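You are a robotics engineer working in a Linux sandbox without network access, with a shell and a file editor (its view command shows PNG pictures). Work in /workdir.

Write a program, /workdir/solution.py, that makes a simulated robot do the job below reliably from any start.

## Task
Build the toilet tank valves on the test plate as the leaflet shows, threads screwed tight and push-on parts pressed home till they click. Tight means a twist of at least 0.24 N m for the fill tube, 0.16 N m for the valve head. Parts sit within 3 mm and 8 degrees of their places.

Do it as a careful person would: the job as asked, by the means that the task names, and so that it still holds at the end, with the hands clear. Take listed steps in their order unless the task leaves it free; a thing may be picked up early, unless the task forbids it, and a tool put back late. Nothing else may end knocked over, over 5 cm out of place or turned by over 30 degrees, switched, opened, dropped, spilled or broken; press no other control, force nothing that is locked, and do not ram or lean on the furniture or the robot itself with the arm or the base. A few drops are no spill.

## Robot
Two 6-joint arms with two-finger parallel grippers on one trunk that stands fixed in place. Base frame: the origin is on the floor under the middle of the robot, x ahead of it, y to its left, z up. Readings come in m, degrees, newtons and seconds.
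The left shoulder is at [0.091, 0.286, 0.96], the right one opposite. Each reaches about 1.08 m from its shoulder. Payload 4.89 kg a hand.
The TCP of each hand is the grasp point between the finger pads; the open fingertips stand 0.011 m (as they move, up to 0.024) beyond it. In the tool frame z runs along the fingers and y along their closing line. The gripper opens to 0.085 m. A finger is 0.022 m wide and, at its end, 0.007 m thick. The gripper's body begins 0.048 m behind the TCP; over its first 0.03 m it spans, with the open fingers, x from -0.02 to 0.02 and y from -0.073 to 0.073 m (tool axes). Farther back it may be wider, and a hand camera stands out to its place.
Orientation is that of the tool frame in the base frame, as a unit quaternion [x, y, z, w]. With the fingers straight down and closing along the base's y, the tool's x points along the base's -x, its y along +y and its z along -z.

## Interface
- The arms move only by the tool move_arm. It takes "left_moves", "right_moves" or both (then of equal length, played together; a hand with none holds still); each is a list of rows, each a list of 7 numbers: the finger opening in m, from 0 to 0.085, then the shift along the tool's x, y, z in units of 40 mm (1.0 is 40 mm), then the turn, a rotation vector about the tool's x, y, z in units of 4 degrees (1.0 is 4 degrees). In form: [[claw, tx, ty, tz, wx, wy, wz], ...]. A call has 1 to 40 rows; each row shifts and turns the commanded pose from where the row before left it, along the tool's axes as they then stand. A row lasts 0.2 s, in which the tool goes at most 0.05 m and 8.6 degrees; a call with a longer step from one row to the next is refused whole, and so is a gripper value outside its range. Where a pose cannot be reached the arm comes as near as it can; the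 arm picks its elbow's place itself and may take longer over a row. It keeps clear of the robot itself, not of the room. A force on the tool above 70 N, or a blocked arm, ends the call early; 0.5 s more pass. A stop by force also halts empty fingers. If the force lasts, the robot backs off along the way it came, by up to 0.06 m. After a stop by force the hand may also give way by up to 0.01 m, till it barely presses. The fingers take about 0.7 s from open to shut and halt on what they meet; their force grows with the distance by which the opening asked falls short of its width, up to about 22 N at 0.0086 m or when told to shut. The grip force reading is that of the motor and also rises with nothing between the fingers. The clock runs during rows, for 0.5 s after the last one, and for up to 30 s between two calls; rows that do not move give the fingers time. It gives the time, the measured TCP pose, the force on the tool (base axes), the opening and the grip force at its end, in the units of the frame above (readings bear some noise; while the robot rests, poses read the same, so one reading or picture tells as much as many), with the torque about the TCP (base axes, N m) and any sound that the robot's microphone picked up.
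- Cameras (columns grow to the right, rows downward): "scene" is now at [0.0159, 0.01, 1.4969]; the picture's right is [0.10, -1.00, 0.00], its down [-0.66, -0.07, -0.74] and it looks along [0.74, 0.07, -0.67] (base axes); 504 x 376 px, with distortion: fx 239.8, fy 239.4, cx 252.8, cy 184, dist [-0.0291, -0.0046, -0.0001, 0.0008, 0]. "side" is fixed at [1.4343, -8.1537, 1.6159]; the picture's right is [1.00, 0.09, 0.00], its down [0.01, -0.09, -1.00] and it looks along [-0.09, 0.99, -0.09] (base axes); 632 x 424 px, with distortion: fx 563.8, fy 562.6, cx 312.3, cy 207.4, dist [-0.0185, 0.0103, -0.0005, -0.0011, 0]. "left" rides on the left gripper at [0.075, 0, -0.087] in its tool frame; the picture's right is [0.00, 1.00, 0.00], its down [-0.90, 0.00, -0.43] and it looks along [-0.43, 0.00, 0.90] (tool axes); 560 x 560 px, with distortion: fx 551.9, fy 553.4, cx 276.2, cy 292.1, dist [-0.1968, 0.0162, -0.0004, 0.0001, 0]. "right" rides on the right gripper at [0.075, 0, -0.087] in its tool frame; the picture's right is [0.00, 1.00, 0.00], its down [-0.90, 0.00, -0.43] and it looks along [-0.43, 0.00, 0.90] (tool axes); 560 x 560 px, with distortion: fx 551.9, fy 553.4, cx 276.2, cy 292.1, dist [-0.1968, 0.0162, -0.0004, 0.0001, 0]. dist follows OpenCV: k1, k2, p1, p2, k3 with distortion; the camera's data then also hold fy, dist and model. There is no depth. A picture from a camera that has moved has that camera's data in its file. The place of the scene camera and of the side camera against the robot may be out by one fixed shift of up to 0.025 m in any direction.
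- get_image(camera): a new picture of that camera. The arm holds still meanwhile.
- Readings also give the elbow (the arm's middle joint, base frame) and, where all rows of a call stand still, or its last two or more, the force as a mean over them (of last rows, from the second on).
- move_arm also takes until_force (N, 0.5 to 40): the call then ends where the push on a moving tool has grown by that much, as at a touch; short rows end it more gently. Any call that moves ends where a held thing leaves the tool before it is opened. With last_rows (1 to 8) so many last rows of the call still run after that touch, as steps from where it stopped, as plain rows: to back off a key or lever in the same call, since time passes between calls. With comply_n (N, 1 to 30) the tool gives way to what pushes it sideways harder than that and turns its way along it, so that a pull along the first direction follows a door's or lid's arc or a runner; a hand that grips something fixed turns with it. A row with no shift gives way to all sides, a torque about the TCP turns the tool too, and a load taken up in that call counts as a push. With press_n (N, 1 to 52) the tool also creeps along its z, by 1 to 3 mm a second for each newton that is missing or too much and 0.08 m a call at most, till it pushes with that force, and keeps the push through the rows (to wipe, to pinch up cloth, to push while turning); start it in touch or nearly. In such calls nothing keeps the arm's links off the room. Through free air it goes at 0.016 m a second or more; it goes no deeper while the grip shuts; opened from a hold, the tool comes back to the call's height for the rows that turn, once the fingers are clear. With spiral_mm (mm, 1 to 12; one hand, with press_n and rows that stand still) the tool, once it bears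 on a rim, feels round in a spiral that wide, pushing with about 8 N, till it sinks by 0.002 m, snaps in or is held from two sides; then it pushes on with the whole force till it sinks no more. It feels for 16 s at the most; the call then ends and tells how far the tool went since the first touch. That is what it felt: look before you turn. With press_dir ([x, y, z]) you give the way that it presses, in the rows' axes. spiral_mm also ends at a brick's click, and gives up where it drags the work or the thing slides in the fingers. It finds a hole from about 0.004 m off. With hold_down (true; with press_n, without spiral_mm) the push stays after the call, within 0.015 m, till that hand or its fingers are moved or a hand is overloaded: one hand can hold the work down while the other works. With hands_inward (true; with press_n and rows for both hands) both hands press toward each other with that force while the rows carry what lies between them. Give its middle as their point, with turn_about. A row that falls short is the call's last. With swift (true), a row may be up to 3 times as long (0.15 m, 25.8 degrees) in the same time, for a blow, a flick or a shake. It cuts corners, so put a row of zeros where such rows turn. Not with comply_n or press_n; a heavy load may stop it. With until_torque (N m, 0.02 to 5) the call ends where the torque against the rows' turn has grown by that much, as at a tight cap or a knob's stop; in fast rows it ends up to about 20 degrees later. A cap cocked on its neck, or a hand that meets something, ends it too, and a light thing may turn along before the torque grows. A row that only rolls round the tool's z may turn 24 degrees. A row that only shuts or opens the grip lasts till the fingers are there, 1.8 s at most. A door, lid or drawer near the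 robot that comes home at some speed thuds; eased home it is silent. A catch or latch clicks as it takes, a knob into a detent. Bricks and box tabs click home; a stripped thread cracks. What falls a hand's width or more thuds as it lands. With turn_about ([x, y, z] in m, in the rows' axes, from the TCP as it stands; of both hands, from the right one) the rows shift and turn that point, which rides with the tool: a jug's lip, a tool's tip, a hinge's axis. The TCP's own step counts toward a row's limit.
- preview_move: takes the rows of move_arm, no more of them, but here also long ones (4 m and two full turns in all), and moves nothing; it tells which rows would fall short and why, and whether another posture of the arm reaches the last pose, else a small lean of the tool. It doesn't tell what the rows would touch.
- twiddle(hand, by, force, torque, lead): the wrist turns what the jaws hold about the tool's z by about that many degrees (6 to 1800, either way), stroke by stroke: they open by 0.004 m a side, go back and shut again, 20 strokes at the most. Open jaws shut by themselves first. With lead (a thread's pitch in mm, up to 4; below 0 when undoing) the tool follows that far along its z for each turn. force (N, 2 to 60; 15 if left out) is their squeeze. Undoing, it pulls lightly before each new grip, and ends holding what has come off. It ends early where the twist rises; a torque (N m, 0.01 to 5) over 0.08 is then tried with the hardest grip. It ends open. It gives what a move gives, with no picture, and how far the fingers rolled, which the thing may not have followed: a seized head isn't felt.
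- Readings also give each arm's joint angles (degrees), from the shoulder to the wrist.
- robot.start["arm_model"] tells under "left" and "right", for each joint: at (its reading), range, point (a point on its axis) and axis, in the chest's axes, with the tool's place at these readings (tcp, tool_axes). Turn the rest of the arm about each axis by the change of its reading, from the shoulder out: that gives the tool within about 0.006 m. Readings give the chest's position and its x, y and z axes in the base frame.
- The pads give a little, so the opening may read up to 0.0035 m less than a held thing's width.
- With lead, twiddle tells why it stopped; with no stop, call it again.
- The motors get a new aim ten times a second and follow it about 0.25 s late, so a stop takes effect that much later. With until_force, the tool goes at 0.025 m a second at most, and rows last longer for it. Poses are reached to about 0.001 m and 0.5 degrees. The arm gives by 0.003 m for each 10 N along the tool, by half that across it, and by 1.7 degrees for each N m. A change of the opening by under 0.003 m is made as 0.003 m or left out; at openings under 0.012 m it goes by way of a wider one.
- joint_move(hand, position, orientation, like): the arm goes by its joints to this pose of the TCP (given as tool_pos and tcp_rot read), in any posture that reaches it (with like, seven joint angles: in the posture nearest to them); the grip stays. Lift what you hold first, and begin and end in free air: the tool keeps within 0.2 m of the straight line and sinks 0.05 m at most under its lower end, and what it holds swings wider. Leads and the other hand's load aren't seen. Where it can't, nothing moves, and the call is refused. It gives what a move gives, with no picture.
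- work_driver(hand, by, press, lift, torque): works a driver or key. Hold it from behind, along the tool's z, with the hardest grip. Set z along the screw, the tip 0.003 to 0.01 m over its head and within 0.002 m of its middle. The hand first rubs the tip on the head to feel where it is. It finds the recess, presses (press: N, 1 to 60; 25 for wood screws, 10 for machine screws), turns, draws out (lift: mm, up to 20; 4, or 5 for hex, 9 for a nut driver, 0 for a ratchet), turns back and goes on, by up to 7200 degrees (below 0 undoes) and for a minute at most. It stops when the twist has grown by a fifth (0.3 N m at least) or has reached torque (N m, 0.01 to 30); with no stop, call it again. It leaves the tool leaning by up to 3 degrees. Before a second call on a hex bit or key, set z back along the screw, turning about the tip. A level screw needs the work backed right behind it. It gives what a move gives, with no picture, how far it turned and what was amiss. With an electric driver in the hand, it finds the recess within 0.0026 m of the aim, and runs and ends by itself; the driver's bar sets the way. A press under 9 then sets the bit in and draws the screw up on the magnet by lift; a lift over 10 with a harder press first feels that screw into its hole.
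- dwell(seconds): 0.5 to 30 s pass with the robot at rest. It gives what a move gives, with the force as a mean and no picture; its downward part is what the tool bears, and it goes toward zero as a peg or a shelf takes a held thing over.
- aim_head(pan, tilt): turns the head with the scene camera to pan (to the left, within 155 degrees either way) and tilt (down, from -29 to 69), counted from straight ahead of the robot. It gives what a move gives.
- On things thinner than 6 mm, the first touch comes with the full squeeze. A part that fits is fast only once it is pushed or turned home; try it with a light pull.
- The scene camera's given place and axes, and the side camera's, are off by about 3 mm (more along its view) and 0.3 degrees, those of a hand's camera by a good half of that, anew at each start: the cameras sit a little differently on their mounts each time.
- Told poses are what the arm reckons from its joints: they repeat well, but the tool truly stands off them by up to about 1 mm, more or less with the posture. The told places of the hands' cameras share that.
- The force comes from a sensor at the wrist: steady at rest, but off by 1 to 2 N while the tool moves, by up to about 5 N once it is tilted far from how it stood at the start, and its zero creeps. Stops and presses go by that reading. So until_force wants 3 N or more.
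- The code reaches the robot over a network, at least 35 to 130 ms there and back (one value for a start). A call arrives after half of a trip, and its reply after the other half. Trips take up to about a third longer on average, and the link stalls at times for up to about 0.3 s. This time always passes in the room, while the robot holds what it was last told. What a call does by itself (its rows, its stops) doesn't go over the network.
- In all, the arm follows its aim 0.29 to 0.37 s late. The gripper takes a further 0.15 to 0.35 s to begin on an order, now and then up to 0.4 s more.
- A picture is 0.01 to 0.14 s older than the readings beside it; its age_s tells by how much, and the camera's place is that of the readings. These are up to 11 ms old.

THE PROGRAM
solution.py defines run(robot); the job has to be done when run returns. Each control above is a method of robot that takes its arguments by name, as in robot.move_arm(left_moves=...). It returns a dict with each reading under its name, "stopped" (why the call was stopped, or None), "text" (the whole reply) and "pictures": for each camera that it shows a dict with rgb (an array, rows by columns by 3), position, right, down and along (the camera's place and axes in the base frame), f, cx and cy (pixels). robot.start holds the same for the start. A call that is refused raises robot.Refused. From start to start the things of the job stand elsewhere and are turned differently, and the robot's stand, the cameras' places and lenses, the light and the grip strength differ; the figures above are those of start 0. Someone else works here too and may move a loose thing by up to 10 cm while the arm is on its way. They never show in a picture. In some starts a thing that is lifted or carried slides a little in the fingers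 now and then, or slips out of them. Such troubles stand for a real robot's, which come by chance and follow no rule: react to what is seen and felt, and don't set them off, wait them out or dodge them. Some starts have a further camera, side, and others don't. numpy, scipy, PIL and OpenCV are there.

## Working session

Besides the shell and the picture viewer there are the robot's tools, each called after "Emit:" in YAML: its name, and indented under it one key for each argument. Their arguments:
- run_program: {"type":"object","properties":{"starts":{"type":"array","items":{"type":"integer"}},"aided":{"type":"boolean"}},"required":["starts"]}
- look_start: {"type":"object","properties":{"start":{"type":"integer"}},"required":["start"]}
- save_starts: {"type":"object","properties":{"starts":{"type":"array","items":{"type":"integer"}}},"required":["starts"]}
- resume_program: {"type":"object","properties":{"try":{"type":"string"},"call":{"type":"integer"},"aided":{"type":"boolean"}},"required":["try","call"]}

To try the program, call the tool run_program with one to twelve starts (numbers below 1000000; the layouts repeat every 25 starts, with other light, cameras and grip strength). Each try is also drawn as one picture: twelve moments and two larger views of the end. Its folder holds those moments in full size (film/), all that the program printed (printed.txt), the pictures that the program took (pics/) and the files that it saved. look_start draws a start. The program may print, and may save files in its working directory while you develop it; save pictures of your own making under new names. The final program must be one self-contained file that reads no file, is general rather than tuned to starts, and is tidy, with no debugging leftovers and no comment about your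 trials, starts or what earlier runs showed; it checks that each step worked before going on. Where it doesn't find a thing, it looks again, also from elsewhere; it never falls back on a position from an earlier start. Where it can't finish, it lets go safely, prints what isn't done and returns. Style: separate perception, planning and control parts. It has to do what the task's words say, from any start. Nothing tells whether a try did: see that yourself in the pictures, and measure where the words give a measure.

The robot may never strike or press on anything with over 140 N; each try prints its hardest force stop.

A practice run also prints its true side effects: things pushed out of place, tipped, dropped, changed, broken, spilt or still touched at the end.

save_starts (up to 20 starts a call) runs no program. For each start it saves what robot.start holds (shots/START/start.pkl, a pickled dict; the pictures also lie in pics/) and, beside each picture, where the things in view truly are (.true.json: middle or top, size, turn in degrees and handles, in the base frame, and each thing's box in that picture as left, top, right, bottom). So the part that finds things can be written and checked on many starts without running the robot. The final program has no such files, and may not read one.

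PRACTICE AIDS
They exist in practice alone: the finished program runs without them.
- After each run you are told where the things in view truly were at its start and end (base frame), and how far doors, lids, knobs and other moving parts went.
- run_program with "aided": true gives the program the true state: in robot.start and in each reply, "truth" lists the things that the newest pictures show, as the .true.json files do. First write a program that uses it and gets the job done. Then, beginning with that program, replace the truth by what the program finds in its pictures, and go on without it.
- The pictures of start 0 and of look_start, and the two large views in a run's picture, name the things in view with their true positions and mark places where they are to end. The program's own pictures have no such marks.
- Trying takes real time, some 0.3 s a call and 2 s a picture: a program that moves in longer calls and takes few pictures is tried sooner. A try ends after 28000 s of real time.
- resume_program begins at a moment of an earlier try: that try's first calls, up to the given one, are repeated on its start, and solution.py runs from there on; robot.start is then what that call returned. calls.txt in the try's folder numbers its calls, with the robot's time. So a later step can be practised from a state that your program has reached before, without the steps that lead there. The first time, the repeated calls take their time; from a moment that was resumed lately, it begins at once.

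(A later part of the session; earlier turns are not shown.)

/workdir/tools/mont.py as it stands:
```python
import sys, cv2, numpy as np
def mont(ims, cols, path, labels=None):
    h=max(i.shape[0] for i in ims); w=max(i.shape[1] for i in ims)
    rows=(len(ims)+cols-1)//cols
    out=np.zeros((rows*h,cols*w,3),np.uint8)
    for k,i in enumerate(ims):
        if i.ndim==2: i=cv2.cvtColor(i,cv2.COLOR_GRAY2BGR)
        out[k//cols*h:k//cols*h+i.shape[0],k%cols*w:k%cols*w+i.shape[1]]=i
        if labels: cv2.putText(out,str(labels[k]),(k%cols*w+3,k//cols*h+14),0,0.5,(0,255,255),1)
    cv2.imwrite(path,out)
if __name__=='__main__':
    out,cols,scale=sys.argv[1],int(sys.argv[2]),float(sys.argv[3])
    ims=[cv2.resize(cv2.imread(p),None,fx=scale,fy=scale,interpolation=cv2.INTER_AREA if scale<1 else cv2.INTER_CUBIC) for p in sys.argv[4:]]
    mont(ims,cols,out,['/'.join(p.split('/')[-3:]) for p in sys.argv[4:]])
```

View /workdir/tmp/m.png

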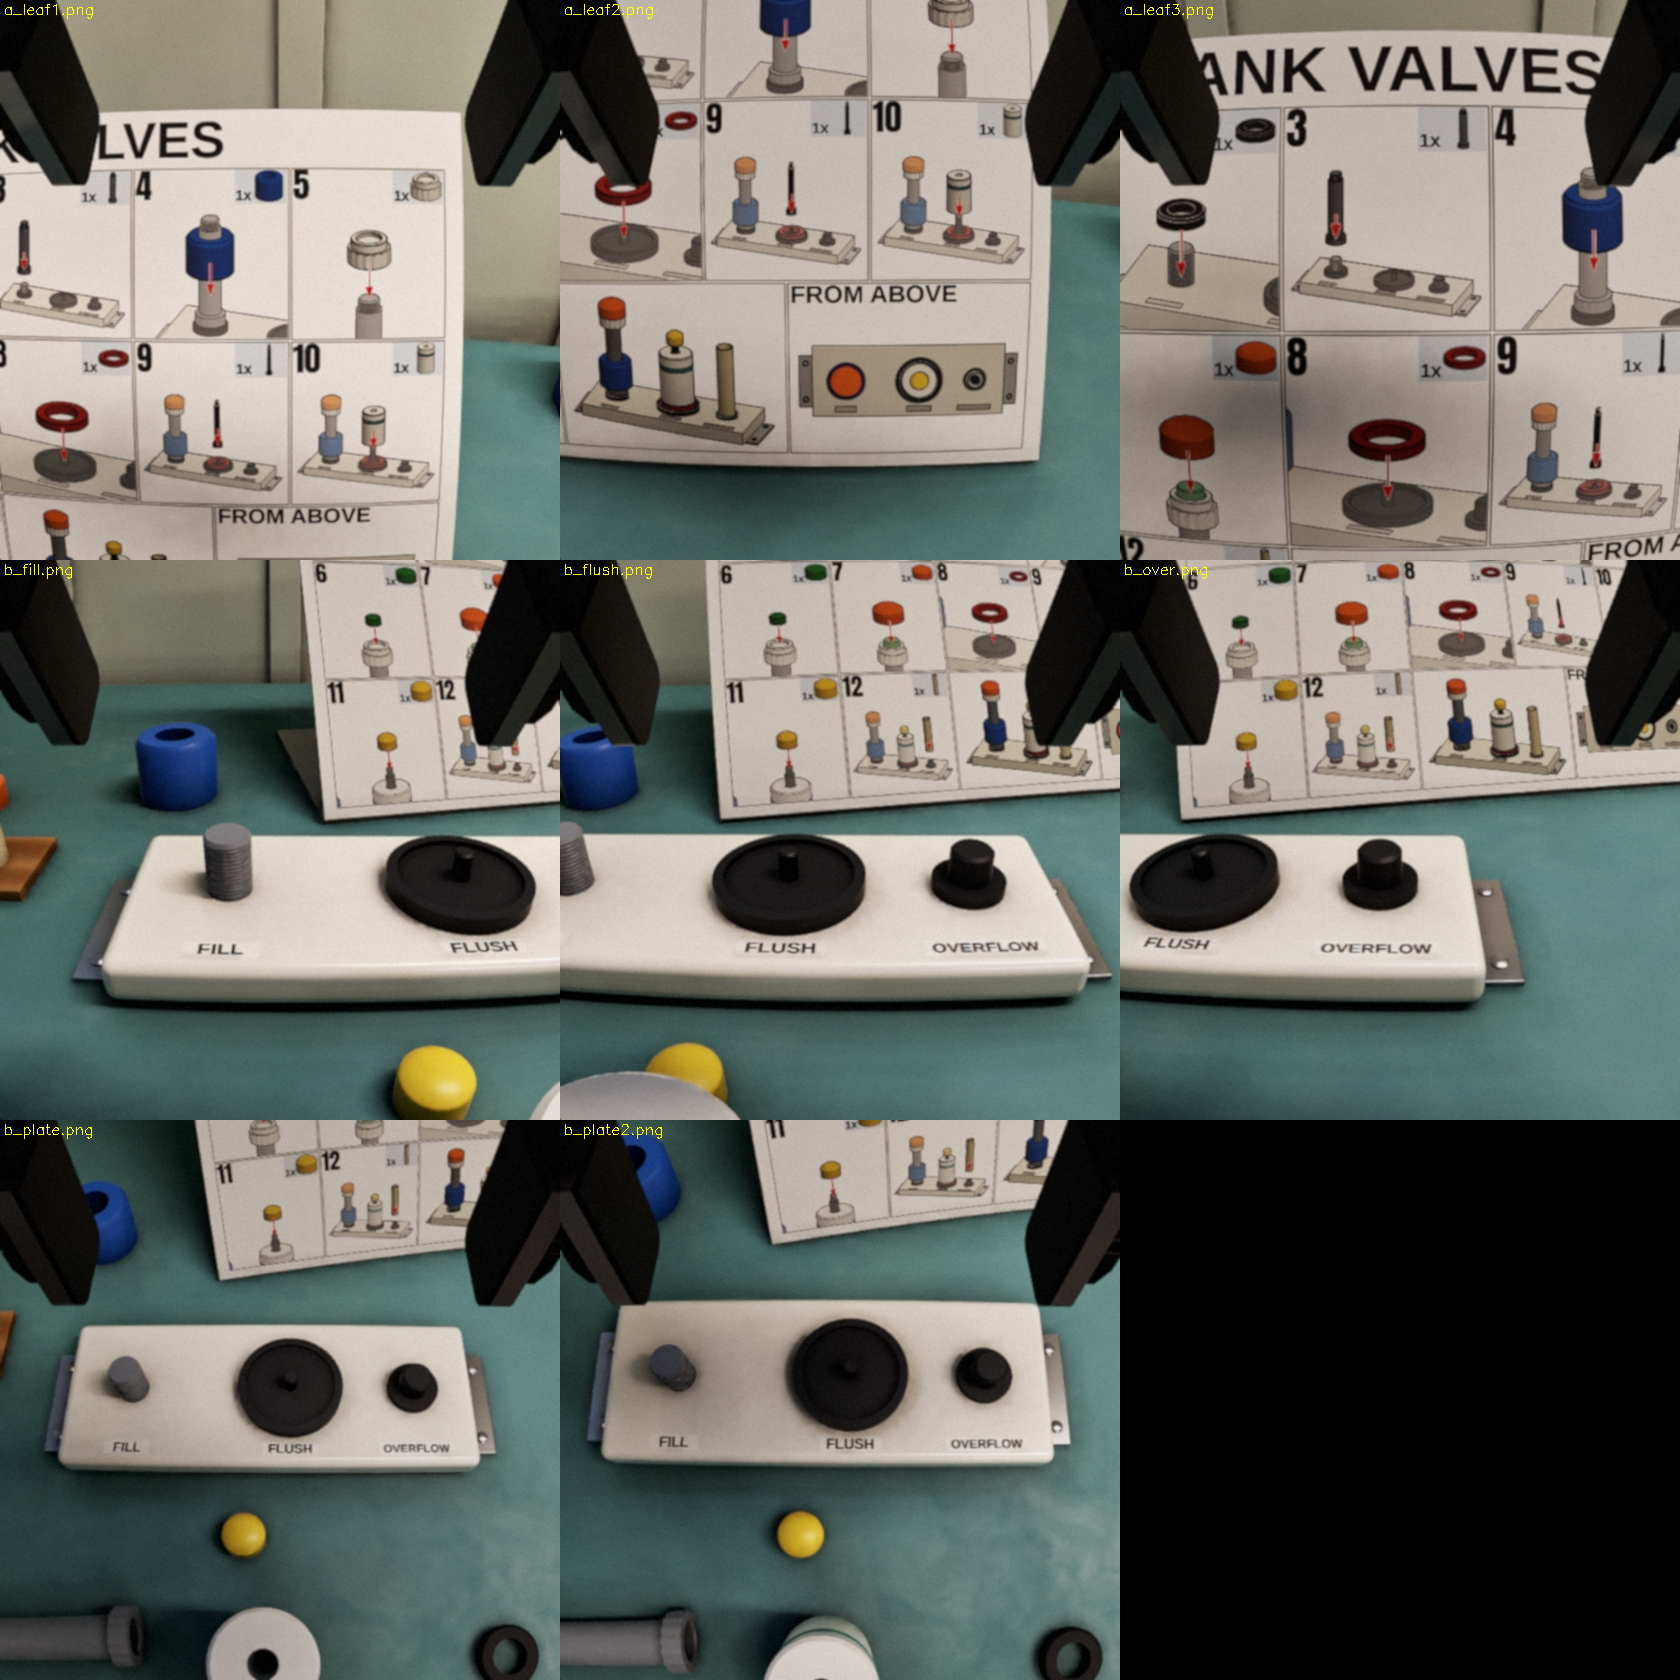

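View /workdir/tmp/m2.png

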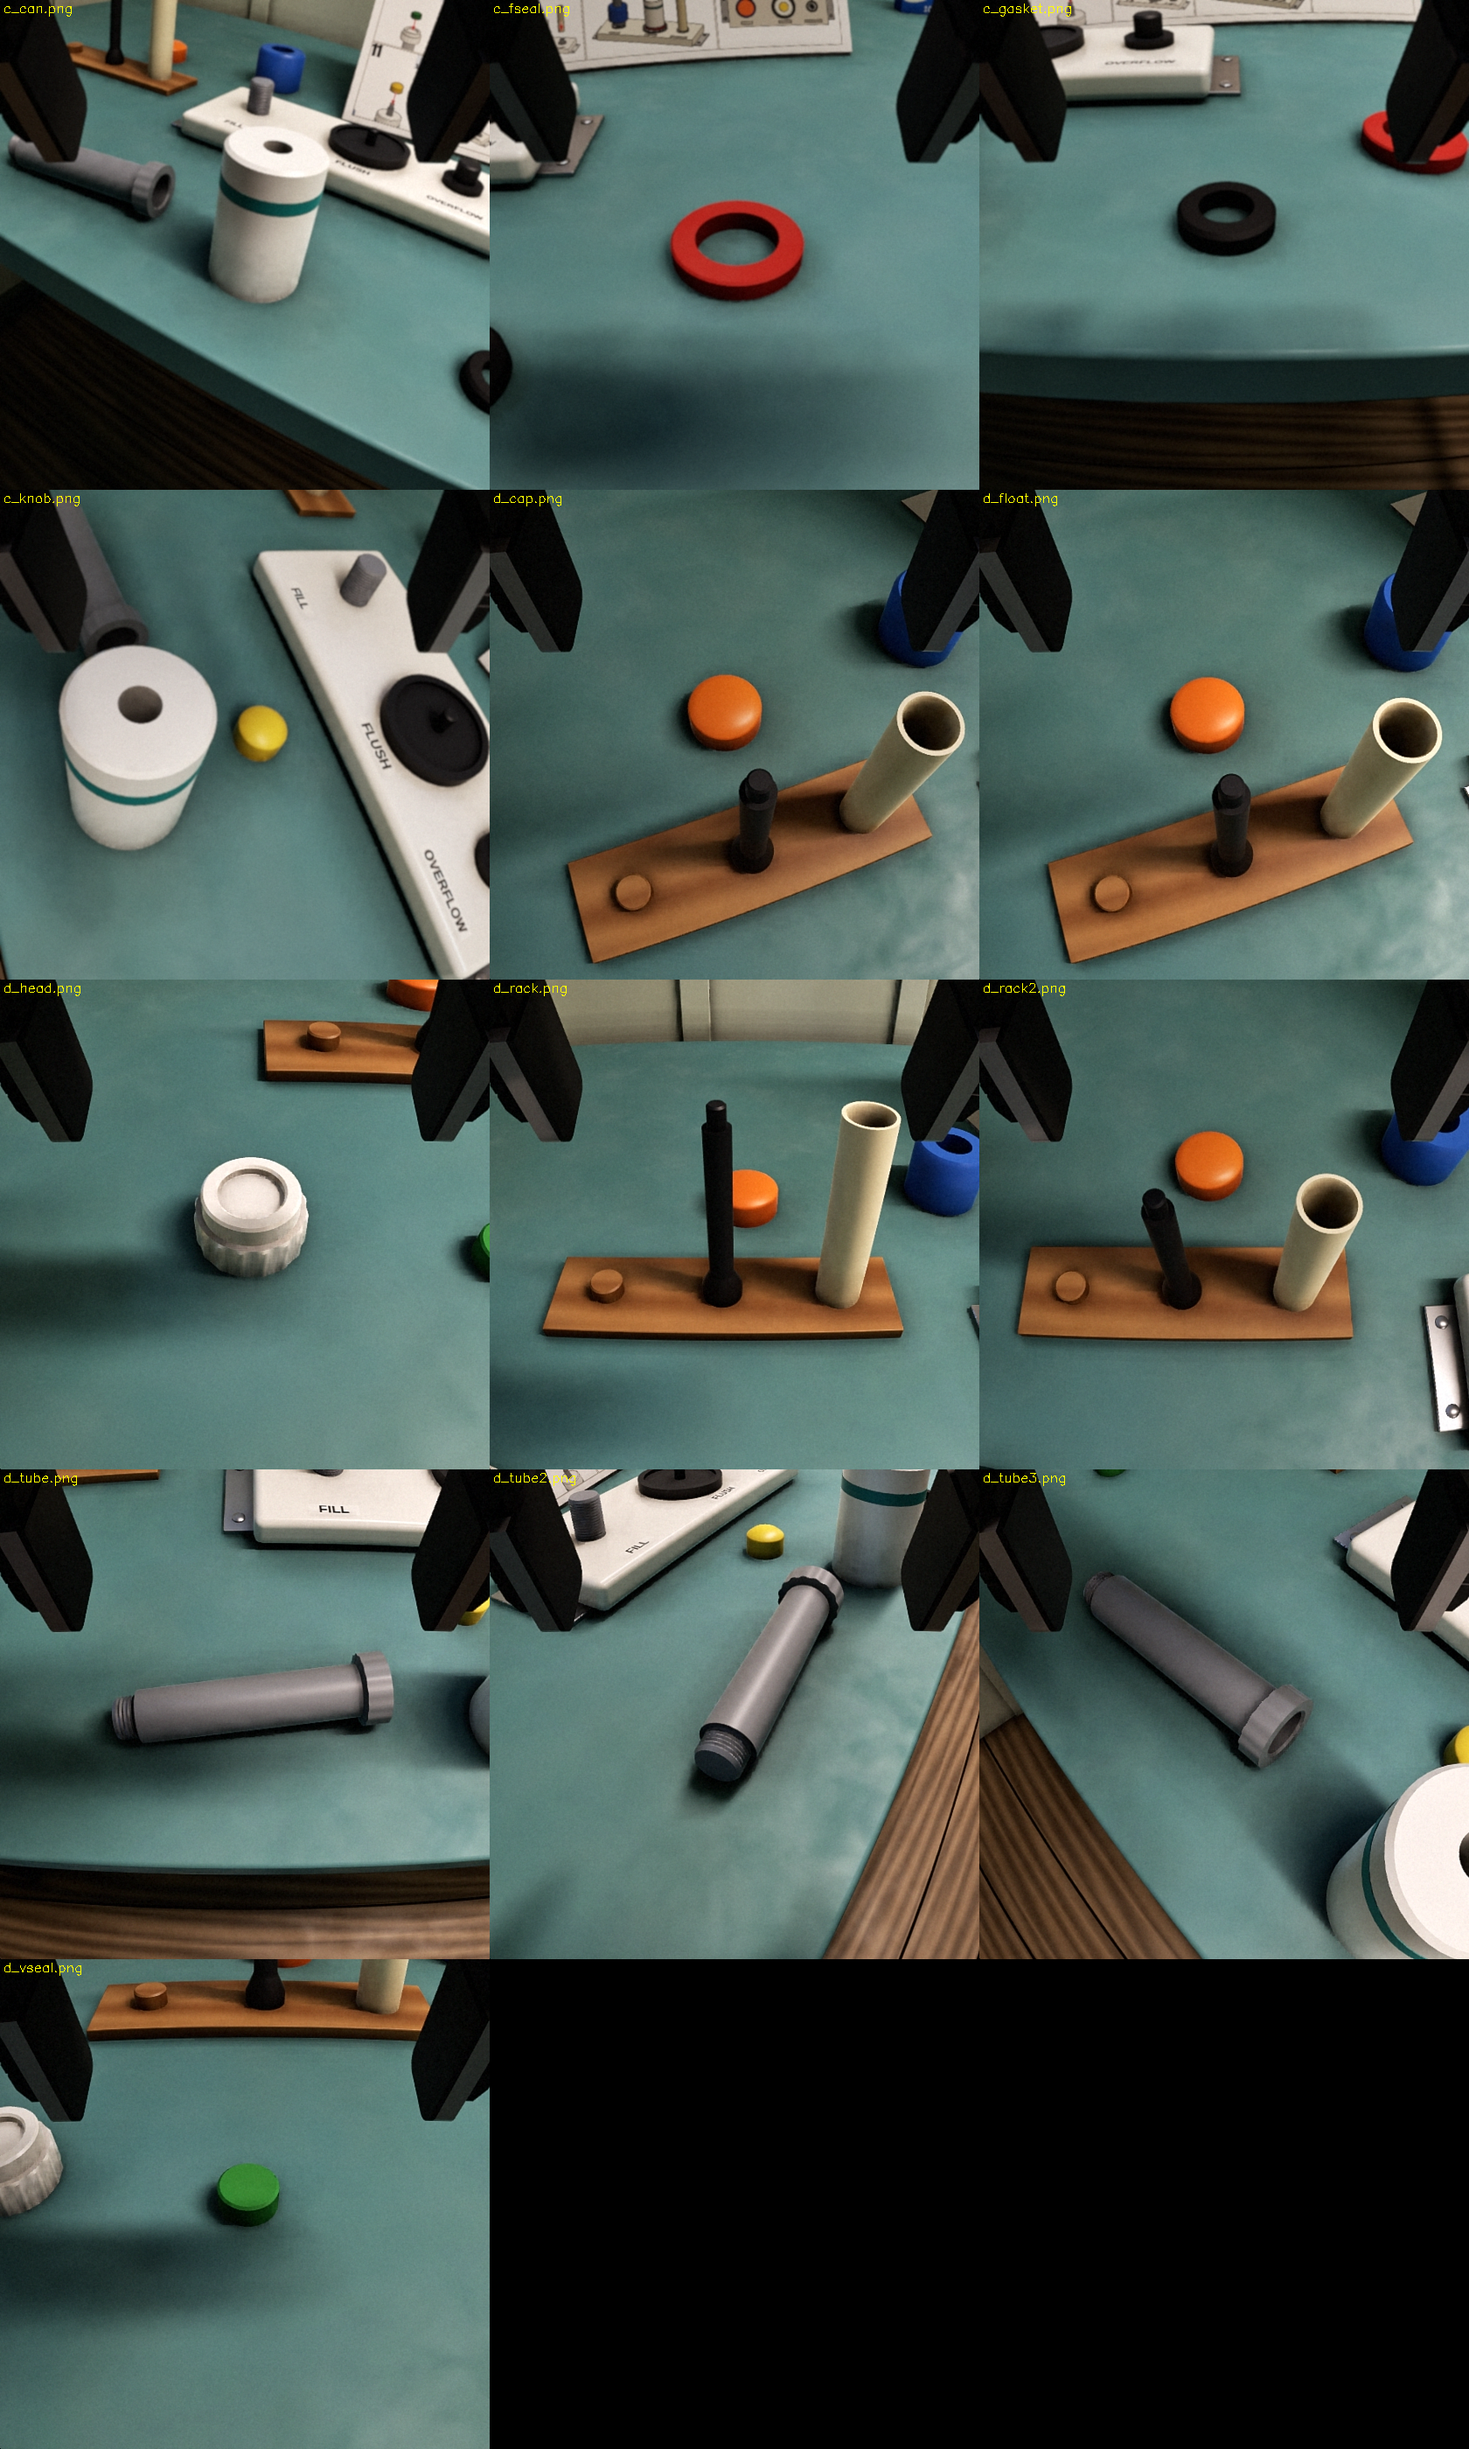

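```bash
cd /workdir; cat > tools/geo.py <<'E'
import numpy as np, cv2, pickle
class Cam:
    def __init__(s,p):
        s.p=np.array(p['position'],float); s.R=np.array([p['right'],p['down'],p['along']],float)
        u,_,vt=np.linalg.svd(s.R); s.R=u@vt
        s.f=np.array([p['f'],p.get('fy',p['f'])]); s.c=np.array([p['cx'],p['cy']]); s.d=np.array(p.get('dist',np.zeros(5))); s.rgb=p['rgb']
    def proj(s,P):
        q=(np.asarray(P,float)-s.p)@s.R.T; x=q[...,0]/q[...,2]; y=q[...,1]/q[...,2]; r2=x*x+y*y
        k1,k2,p1,p2,k3=s.d; g=1+r2*(k1+r2*(k2+r2*k3))
        return np.stack([x*g+2*p1*x*y+p2*(r2+2*x*x),y*g+p1*(r2+2*y*y)+2*p2*x*y],-1)*s.f+s.c
    def ray(s,uv):
        K=np.array([[s.f[0],0,s.c[0]],[0,s.f[1],s.c[1]],[0,0,1]])
        n=cv2.undistortPointsIter(np.array(uv,float).reshape(-1,1,2),K,s.d,None,None,(3,30,1e-9)).reshape(-1,2)
        d=np.c_[n,np.ones(len(n))]@s.R; return d/np.linalg.norm(d,axis=1)[:,None]
    def plane(s,o,u,v,w,h,res):
        a,b=np.meshgrid((np.arange(w)-w/2)*res,(np.arange(h)-h/2)*res)
        uv=s.proj(np.array(o)+a[...,None]*np.array(u)+b[...,None]*np.array(v)).astype(np.float32)
        return cv2.remap(s.rgb,uv[...,0],uv[...,1],cv2.INTER_CUBIC)
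def load(f): return Cam(pickle.load(open(f,'rb'))['pic'])
def grid(im,res,step=0.01,gamma=0.6):
    im=((im/255.)**gamma*255).astype(np.uint8)[...,::-1].copy(); h,w=im.shape[:2]; o=im.copy()
    for k in range(-60,61):
        x=int(round(w/2+k*step/res)); y=int(round(h/2+k*step/res))
        c=(0,0,255) if k==0 else (0,255,255)
        cv2.line(o,(x,0),(x,h),c,1); cv2.line(o,(0,y),(w,y),c,1)
    return cv2.addWeighted(im,0.75,o,0.25,0)
E
python3 - <<'E'
import sys; sys.path.insert(0,'tools')
from geo import *; from mont import mont
d='runs/005_start0/'
ims=[grid(load(d+n+'.pkl').plane([0.87,-0.1,0.765],[0,-1,0],[-1,0,0],1500,520,0.0002),0.0002) for n in ['b_plate','b_flush','c_knob']]
mont(ims,1,'tmp/m.png')
E
```

```text
(no output)
```

View /workdir/tmp/m.png

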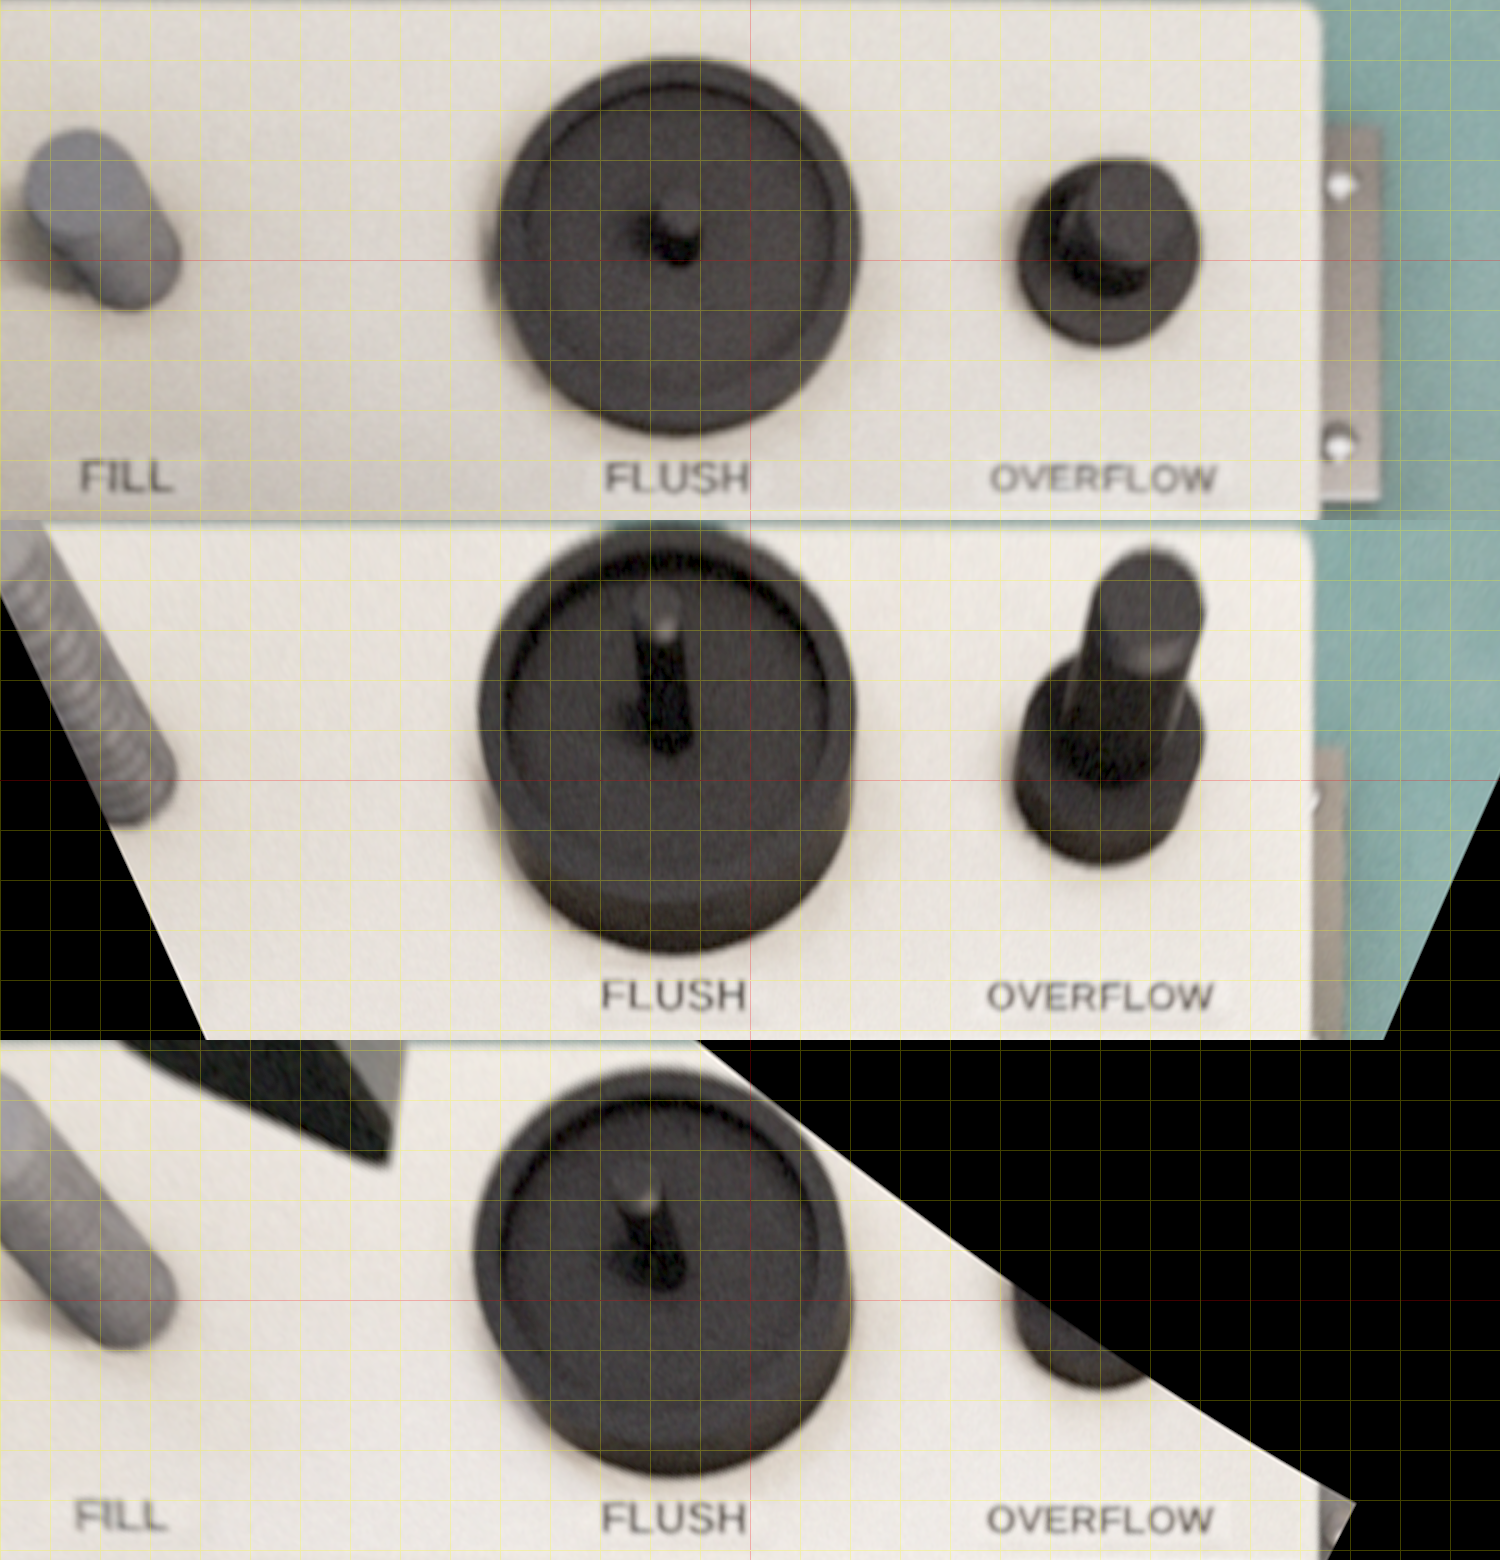

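```bash
cd /workdir; python3 - <<'E'
import sys,cv2; sys.path.insert(0,'tools')
from mont import mont
ims=[];lab=[]
for s in range(25):
    for c in ['left','right']:
        ims.append(cv2.resize(cv2.imread(f'shots/{s}/pics/000_{c}.png')[::-1,::-1][:360],None,fx=0.5,fy=0.5,interpolation=cv2.INTER_AREA)); lab.append(f'{s}{c[0]}')
mont(ims,6,'tmp/m.png',lab)
E
```

```text
(no output)
```

View /workdir/tmp/m.png

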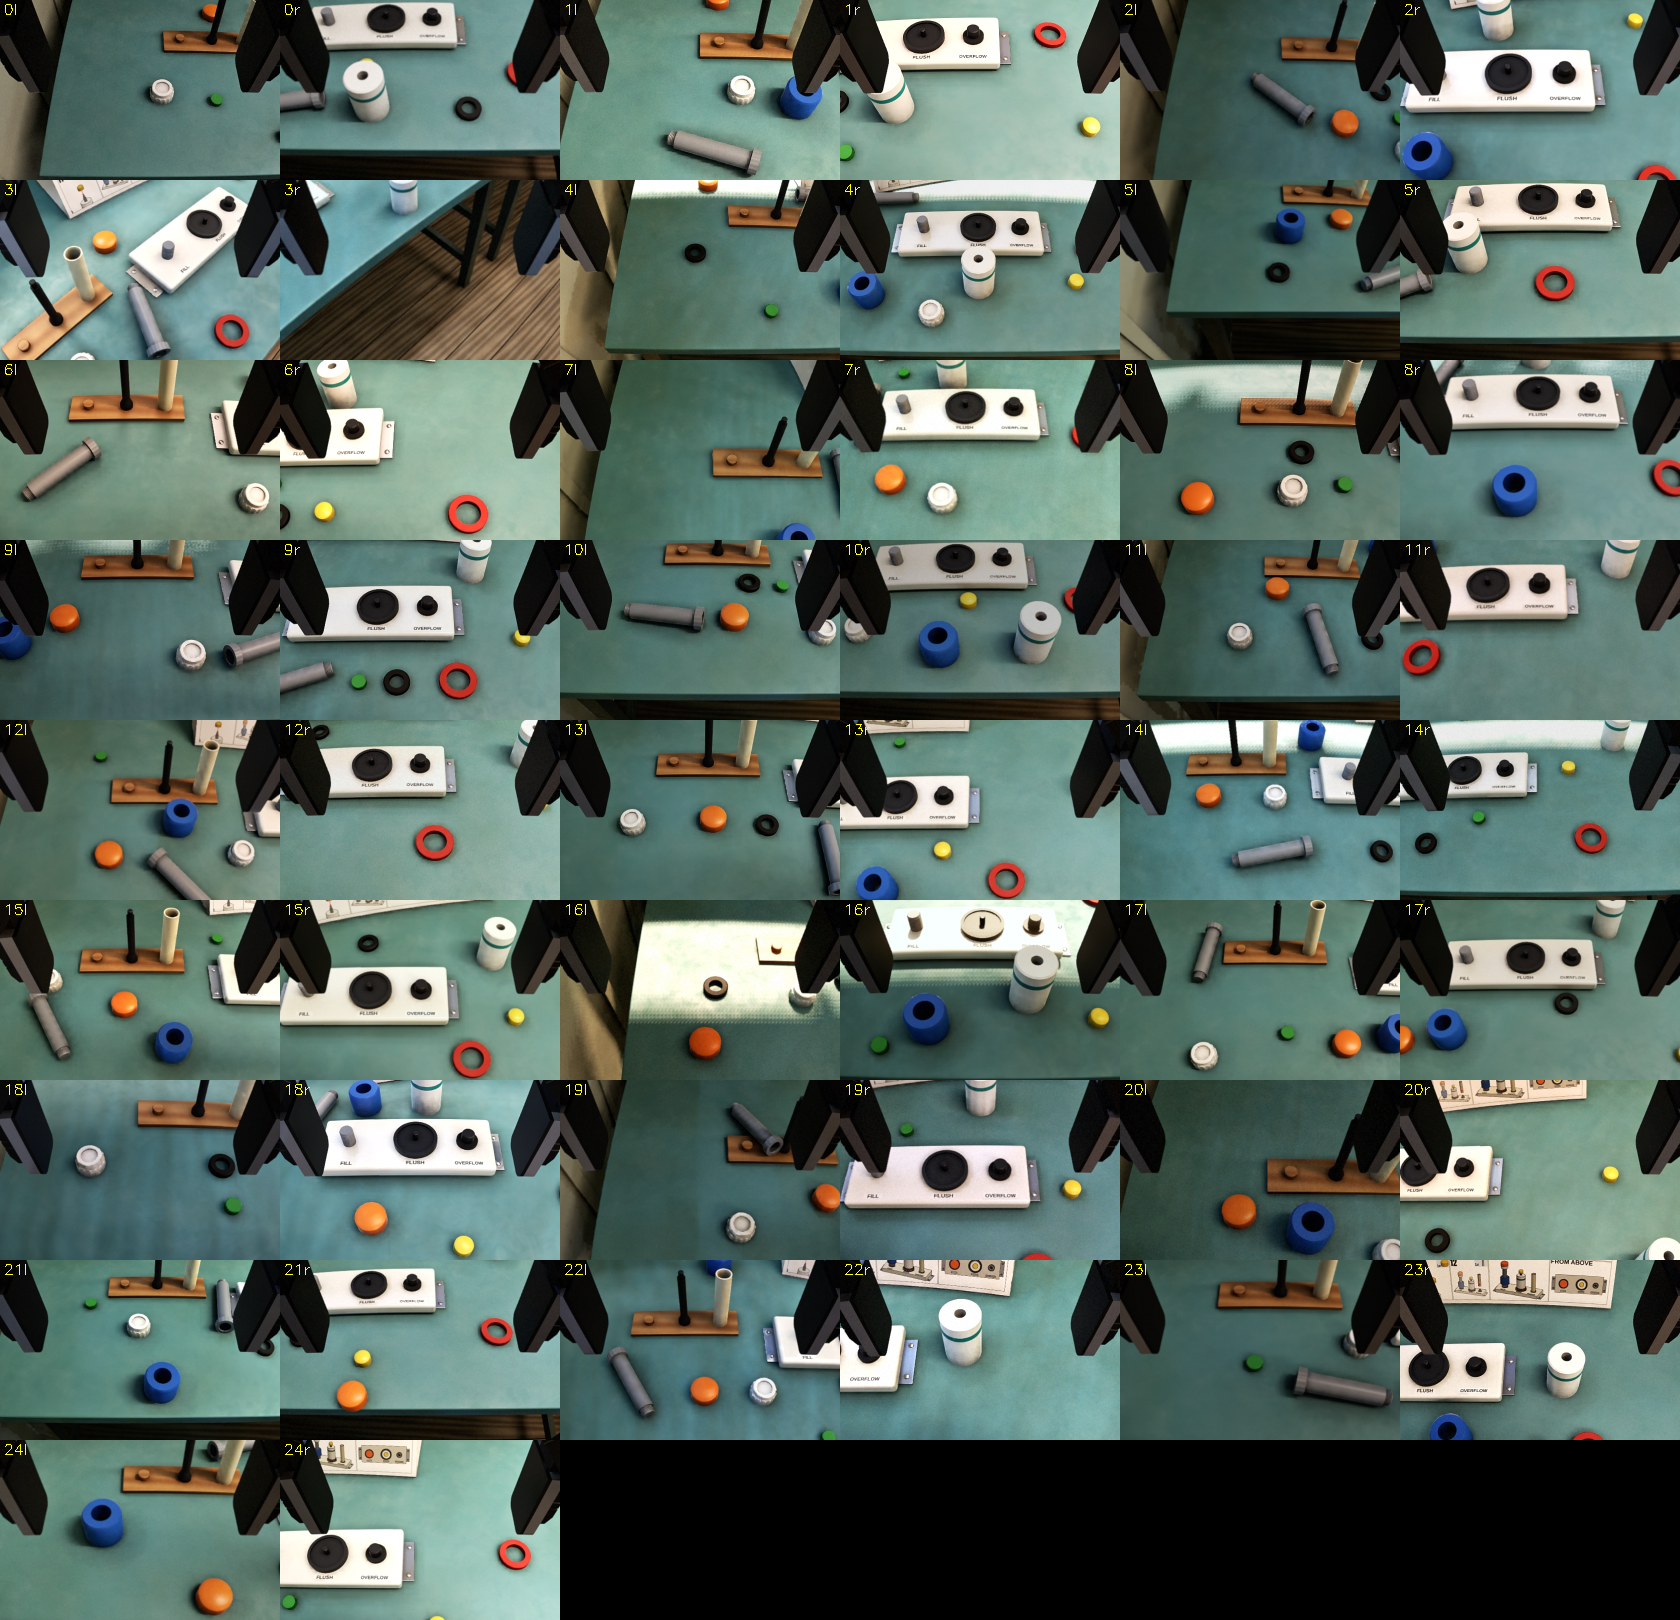

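```bash
cd /workdir; cat > tools/exp.py <<'E'
import numpy as np, cv2, pickle, time
from scipy.spatial.transform import Rotation as Rot
UP=np.array([0,0,1.]); MIR=np.diag([1.,-1,1])
def tool_axes(az,tilt):
    a,t=np.radians([az,tilt]); u=np.array([np.cos(a),np.sin(a),0]); y=np.array([-np.sin(a),np.cos(a),0])
    z=u*np.sin(t)-UP*np.cos(t); return np.array([np.cross(y,z),y,z]).T
class Kin:
    def __init__(s,side):
        s.M=MIR if side=='left' else np.eye(3); s.base=np.array([0.06,-0.42,0.96]); s.a2,s.a3,s.d4,s.d5,s.d6=0.425,0.3922,0.1333,0.0997,0.242
    def ik(s,p,R):
        p=s.M@p-s.base; R=s.M@R@s.M; z=R[:,2]; W=p-s.d6*z
        h=np.arctan2(W[1],W[0])-np.arcsin(s.d4/np.hypot(W[0],W[1])); u=np.array([np.cos(h),np.sin(h),0]); n=np.array([-np.sin(h),np.cos(h),0])
        a=np.cross(z,n); a/=np.linalg.norm(a); P=W-s.d5*a; r,v=P@u,P[2]; D=np.hypot(r,v)
        c=(D*D-s.a2**2-s.a3**2)/(2*s.a2*s.a3)
        if c>1: return None
        e=np.arccos(c); q2=np.arctan2(r,v)-np.arctan2(s.a3*np.sin(e),s.a2+s.a3*np.cos(e))
        phi=np.arctan2(-a[2],a@u); q6=np.arccos(-z@n); q7=np.arctan2(R[:,1]@a,-R[:,0]@a)
        return np.degrees([h,q2,e,q2+e-phi,q6,q7])
    def fk(s,q):
        h,q2,e,q5,q6,q7=np.radians(q); u=np.array([np.cos(h),np.sin(h),0]); n=np.array([-np.sin(h),np.cos(h),0])
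        phi=q2+e-q5; a=u*np.cos(phi)-UP*np.sin(phi)
        W=s.a2*(u*np.sin(q2)+UP*np.cos(q2))+s.a3*(u*np.sin(q2+e)+UP*np.cos(q2+e))+s.d4*n+s.d5*a
        z=-n*np.cos(q6)+np.cross(n,a)*np.sin(q6); b=np.cross(a,z)
        x=-a*np.cos(q7)+b*np.sin(q7); R=np.array([x,np.cross(z,x),z]).T
        return s.M@(W+s.d6*z+s.base),s.M@R@s.M
class Arm:
    def __init__(s,robot,side,st):
        s.r=robot; s.side=side; s.st=st; s.k=Kin(side); s.claw=min(0.085,st['last'][side+'_width']); s.n=0
    @property
    def p(s): return np.array(s.st['last'][s.side+'_tool_pos'])
    @property
    def R(s): return Rot.from_quat(s.st['last'][s.side+'_tcp_rot']).as_matrix()
    def rd(s,k): return s.st['last'][s.side+'_'+k]
    def note(s,r,tag=''):
        s.st['last']=r
        extra=[l for l in r['text'].split('\n') if not l.startswith(('time','left_','right_','chest','head pan','left joints','right joints'))]
        print('%6.1f'%r['time'],s.side[0],tag,'p',s.rd('tool_pos'),'F',s.rd('ft_force'),'T',s.rd('torque'),'w',s.rd('width'),s.rd('gripper_force'),'|',r['stopped'],extra)
        return r
    def play(s,poses,tag='',hold=0,**kw):
        p0,R0=s.p,s.R; rows=[]
        for p,R in poses:
            rows.append([s.claw,*(R0.T@(p-p0)/0.04),*(np.degrees(Rot.from_matrix(R0.T@R).as_rotvec())/4)]); p0,R0=p,R
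        rows=[[float(x) for x in r] for r in rows]+[[s.claw,0,0,0,0,0,0]]*hold
        for i in range(0,len(rows),40):
            r=s.r.move_arm(**{s.side+'_moves':rows[i:i+40]},**kw); s.st['last']=r
            if r['stopped']: break
        return s.note(r,tag)
    def line(s,p,R=None,claw=None,step=0.03,tag='line',**kw):
        p=np.array(p,float); R=s.R if R is None else R
        if claw is not None: s.claw=claw
        w=Rot.from_matrix(s.R.T@R).as_rotvec(); n=max(1,int(np.ceil(np.linalg.norm(p-s.p)/step)),int(np.ceil(np.degrees(np.linalg.norm(w))/7)))
        return s.play([(s.p+(p-s.p)*t,s.R@Rot.from_rotvec(w*t).as_matrix()) for t in np.arange(1,n+1)/n],tag,**kw)
    def swing(s,p,R,claw=None,**kw):
        if claw is not None: s.claw=claw
        q0=s.k.ik(s.p,s.R); q1=s.k.ik(np.array(p,float),R)
        if q0 is None: q0=np.delete(s.rd('joint angles'),2)
        assert q1 is not None and abs(q1[5])<173,(p,q1)
        for n in range(1,200):
            P=[s.k.fk(q0+(q1-q0)*t) for t in np.arange(n+1)/n]
            if all(np.linalg.norm(a[0]-b[0])<0.04 and np.degrees(Rot.from_matrix(a[1].T@b[1]).magnitude())<8 for a,b in zip(P,P[1:])): break
        return s.play(P[1:],'swing',**kw)
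    def grip(s,w,n=1):
        s.claw=w; return s.play([],'grip %.4f'%w,hold=n)
    def pic(s,name=None):
        r=s.r.get_image(camera=s.side); p=r['pictures'][s.side]; s.st['truth']={t['name']:t for t in r.get('truth',[])}
        if name:
            pickle.dump({'pic':p,'read':{k:v for k,v in s.st['last'].items() if k!='pictures'},'truth':s.st['truth']},open(name+'.pkl','wb'))
            cv2.imwrite(name+'.png',p['rgb'][...,::-1])
        return r
    def tell(s,*names):
        for n in names:
            t=s.st['truth'].get(n); print('    TRUTH',n,t and (t['centre'],t['yaw'],t['tilt'],t['foot_top_z']))
def setup(robot):
    st={'last':robot.start}; return Arm(robot,'left',st),Arm(robot,'right',st),st
E
python3 - <<'E'
import sys,glob; sys.path.insert(0,'tools')
from exp import *
for f in sorted(glob.glob('runs/005_start0/*.pkl')): pass
import re
for line in open('runs/005_start0/printed.txt'): pass
for s in range(0,25,5):
    st=pickle.load(open(f'shots/{s}/start.pkl','rb'))
    for side in ['left','right']:
        k=Kin(side); p=np.array(st[side+'_tool_pos']); R=Rot.from_quat(st[side+'_tcp_rot']).as_matrix()
        q=k.ik(p,R); print(np.round(q,1),st[side+'_joint angles'],np.round(k.fk(q)[0]-p,5),np.abs(k.fk(q)[1]-R).max().round(5))
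k=Kin('right'); R=Rot.from_quat([-0.001, 0.956, 0.001, 0.293]).as_matrix(); q=k.ik(np.array([0.9144, -0.0804, 1.0508]),R); print(q,[15.5, 47.0, 0.0, 50.8, 130.9, 98.5, 12.9], np.abs(k.fk(q)[1]-R).max())
E
```

```text
[-13.   -0.5  97.1  96.5  90.  -13. ] [-13.1, -0.6, 0.0, 97.1, 96.5, 90.0, -13.0] [-0.  0. -0.] 0.0
[ 15.1   7.4  97.8 105.2  90.   15.1] [15.1, 7.4, 0.0, 97.8, 105.2, 90.0, 15.1] [-0. -0.  0.] 0.0
[-16.1 -12.2 107.9  95.7  90.  -16.3] [-16.2, -12.3, 0.0, 107.9, 95.7, 89.9, -16.4] [-0. -0.  0.] 0.0
[ 20.6  13.4  91.9 105.4  90.   20.6] [20.5, 13.3, 0.0, 92.0, 105.4, 90.0, 20.5] [0. 0. 0.] 0.0
[  0.9   1.4 104.1 105.6  90.    0.9] [0.8, 1.3, 0.0, 104.2, 105.5, 90.0, 0.8] [-0.  0.  0.] 0.0
[ 17.    9.5  96.3 105.8  90.   17. ] [16.9, 9.5, 0.0, 96.4, 105.9, 90.0, 16.9] [0. 0. 0.] 0.0
[ 6.2  5.5 91.7 97.2 90.1  6.2] [6.2, 5.6, 0.0, 91.6, 97.2, 89.9, 6.2] [ 0. -0.  0.] 0.0
[11.2 16.8 82.2 99.1 90.  11.2] [11.1, 16.7, 0.0, 82.2, 99.1, 90.0, 11.1] [0. 0. 0.] 0.0
[ -2.4  22.9  81.4 104.2  90.   -2.4] [-2.4, 22.9, 0.0, 81.3, 104.2, 90.0, -2.4] [ 0. -0.  0.] 0.0
[-7.4  7.4 91.2 98.6 89.8 -7.7] [-7.6, 7.3, 0.0, 91.3, 98.7, 90.2, -7.7] [0. 0. 0.] 0.0
[ 15.59329028  47.09523539  50.60783808 130.82458576  81.47650438
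  12.93454666] [15.5, 47.0, 0.0, 50.8, 130.9, 98.5, 12.9] 4.440892098500626e-16
```

```bash
cd /workdir; cat tools/exp.py > solution.py; cat >> solution.py <<'E'
def run(robot):
    L,R,st=setup(robot)
    D=tool_axes(0,0)
    R.swing([0.64,-0.24,0.80],D)
    for w in (0.085,0.06,0.04,0.02,0.0):
        R.line([0.64,-0.24,0.775],D,claw=w,hold=5); R.pic('fing%d'%(w*1000))
        R.line([0.64,-0.24,0.745],D,step=0.002,until_force=4)
    R.line([0.64,-0.24,0.85],D,claw=0.06)
    R.swing([0.674,-0.055,0.85],D); R.pic('g0'); R.tell('shank gasket')
    R.line([0.674,-0.055,0.764],D); R.pic('g1')
    for w in (0.044,0.041,0.038,0.035,0.03): R.grip(w); R.pic('g_%d'%(w*1000))
    R.grip(0.036)
    R.line([0.674,-0.055,0.85],D); R.pic('g2'); R.tell('shank gasket')
    R.swing([0.82,0.025,0.85],D); R.line([0.82,0.025,0.825],D); R.pic('g3'); R.tell('shank gasket')
    R.line([0.82,0.025,0.78],D,step=0.002,until_force=6);  R.pic('g4'); R.tell('shank gasket')
    R.grip(0.055); R.line([0.80,0.025,0.86],D) if 0 else R.line([0.82,0.025,0.86],D);  R.pic('g5'); R.tell('shank gasket')
E
```

```text
(no output)
```

Emit:
run_program:
  starts: [6]
  aided: true

```text
start 6: the program ran to its end; ended at 50 s after 42 calls; force stops 0; side effects: none; picture: runs/006_start6/film.png
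truly, at the start (base frame, m): shank gasket middle [0.674, -0.055, 0.745], turned 23.0 degrees; float cup middle [0.937, -0.032, 0.764], turned -166.0 degrees; valve seal middle [0.732, -0.036, 0.746], turned 78.0 degrees; flush seal middle [0.68, -0.353, 0.745], turned -98.0 degrees; flush canister middle [0.92, -0.128, 0.782], turned -129.0 degrees; fill tube middle [0.73, 0.351, 0.756], turned 130.0 degrees; valve head middle [0.683, 0.048, 0.753], turned 141.0 degrees; valve cap middle [1.053, 0.2, 0.751], turned 173.0 degrees; guide post middle [0.87, 0.25, 0.81], turned -90.0 degrees; stop knob middle [0.682, -0.135, 0.749], turned -115.0 degrees; overflow tube middle [0.87, 0.18, 0.808], turned -90.0 degrees
truly, at the end (base frame, m): shank gasket middle [0.819, 0.025, 0.771], turned 24.0 degrees; float cup middle [0.937, -0.032, 0.764], turned -166.0 degrees; valve seal middle [0.732, -0.036, 0.746], turned 78.0 degrees; flush canister middle [0.92, -0.128, 0.782], turned -129.0 degrees; fill tube middle [0.73, 0.351, 0.756], turned 130.0 degrees; valve head middle [0.683, 0.048, 0.753], turned 141.0 degrees; valve cap middle [1.053, 0.2, 0.751], turned 173.0 degrees; guide post middle [0.87, 0.25, 0.81], turned -90.0 degrees; stop knob middle [0.682, -0.135, 0.749], turned -115.0 degrees; overflow tube middle [0.87, 0.18, 0.808], turned -90.0 degrees; leaflet middle [1.164, -0.125, 0.873], turned -102.0 degrees
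line, as far along as the tool got ["stopped in row 8 (right hand): the force on the tool changed by as much as was asked; the commanded pose now lies on the row's line, as far along as the tool got"]
  26.3 r line p [0.6399, -0.24, 0.8499] F [-0.1, 0.6, -1.3] T [-0.07, 0.0, 0.0] w 0.0601 0.1 | None []
  28.0 r swing p [0.674, -0.055, 0.8494] F [0.0, 0.1, -0.1] T [-0.02, -0.03, 0.0] w 0.0601 0.2 | None []
    TRUTH shank gasket ([0.674, -0.055, 0.745], 23.0, 0, [0.74, 0.75])
  29.3 r line p [0.6742, -0.0547, 0.7643] F [0.4, 0.4, 0.0] T [-0.07, 0.07, 0.01] w 0.0601 0.1 | None []
  30.7 r grip 0.0440 p [0.6741, -0.0548, 0.7642] F [0.5, 0.6, 0.2] T [-0.09, 0.07, 0.01] w 0.0441 0.0 | None []
  32.3 r grip 0.0410 p [0.6741, -0.0548, 0.7642] F [0.8, 0.6, 0.4] T [-0.08, 0.12, 0.01] w 0.0413 1.6 | None []
  33.7 r grip 0.0380 p [0.6742, -0.0548, 0.7645] F [0.5, 0.3, 0.9] T [-0.07, 0.08, 0.0] w 0.0398 4.4 | None []
  34.9 r grip 0.0350 p [0.6742, -0.0548, 0.7647] F [0.6, 0.5, 1.0] T [-0.07, 0.1, 0.01] w 0.0374 11.1 | None []
  36.9 r grip 0.0300 p [0.6741, -0.0548, 0.765] F [0.9, 0.4, 0.2] T [-0.07, 0.14, 0.01] w 0.0355 18.9 | None []
  38.5 r grip 0.0360 p [0.6744, -0.0549, 0.7639] F [0.6, 0.4, 0.2] T [-0.06, 0.08, 0.0] w 0.0382 8.3 | None []
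  39.8 r line p [0.6737, -0.0548, 0.8503] F [0.5, 0.9, -0.8] T [-0.14, 0.09, -0.02] w 0.0382 8.6 | None []
    TRUTH shank gasket ([0.673, -0.055, 0.832], 24.0, 1, [0.826, 0.837])
  41.8 r swing p [0.82, 0.0253, 0.8493] F [0.5, 0.5, -0.4] T [-0.07, 0.05, 0.0] w 0.0382 8.6 | None []
  42.7 r line p [0.8198, 0.0242, 0.8256] F [0.2, 0.3, -0.1] T [-0.04, 0.02, 0.01] w 0.0382 8.5 | None []
    TRUTH shank gasket ([0.82, 0.024, 0.806], 24.0, 1, [0.801, 0.812])
  47.6 r line p [0.8199, 0.0245, 0.7901] F [0.7, 1.0, 0.9] T [-0.15, 0.09, 0.01] w 0.0417 21.5 | stopped in row 21 (right hand): the force on the tool changed by as much as was asked; the commanded pose now lies on the row's line, as far along as the tool got ["stopped in row 21 (right hand): the force on the tool changed by as much as was asked; the commanded pose now lies on the row's line, as far along as the tool got"]
    TRUTH shank gasket ([0.819, 0.025, 0.771], 24.0, 0, [0.766, 0.776])
  49.0 r grip 0.0550 p [0.8199, 0.0246, 0.7901] F [0.5, 1.0, 0.4] T [-0.13, 0.09, 0.01] w 0.0558 0.0 | None []
  50.3 r line p [0.82, 0.0248, 0.8599] F [0.5, 1.1, -0.5] T [-0.15, 0.07, -0.03] w 0.0558 0.0 | None []
    TRUTH shank gasket ([0.819, 0.025, 0.771], 24.0, 0, [0.766, 0.776])
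```

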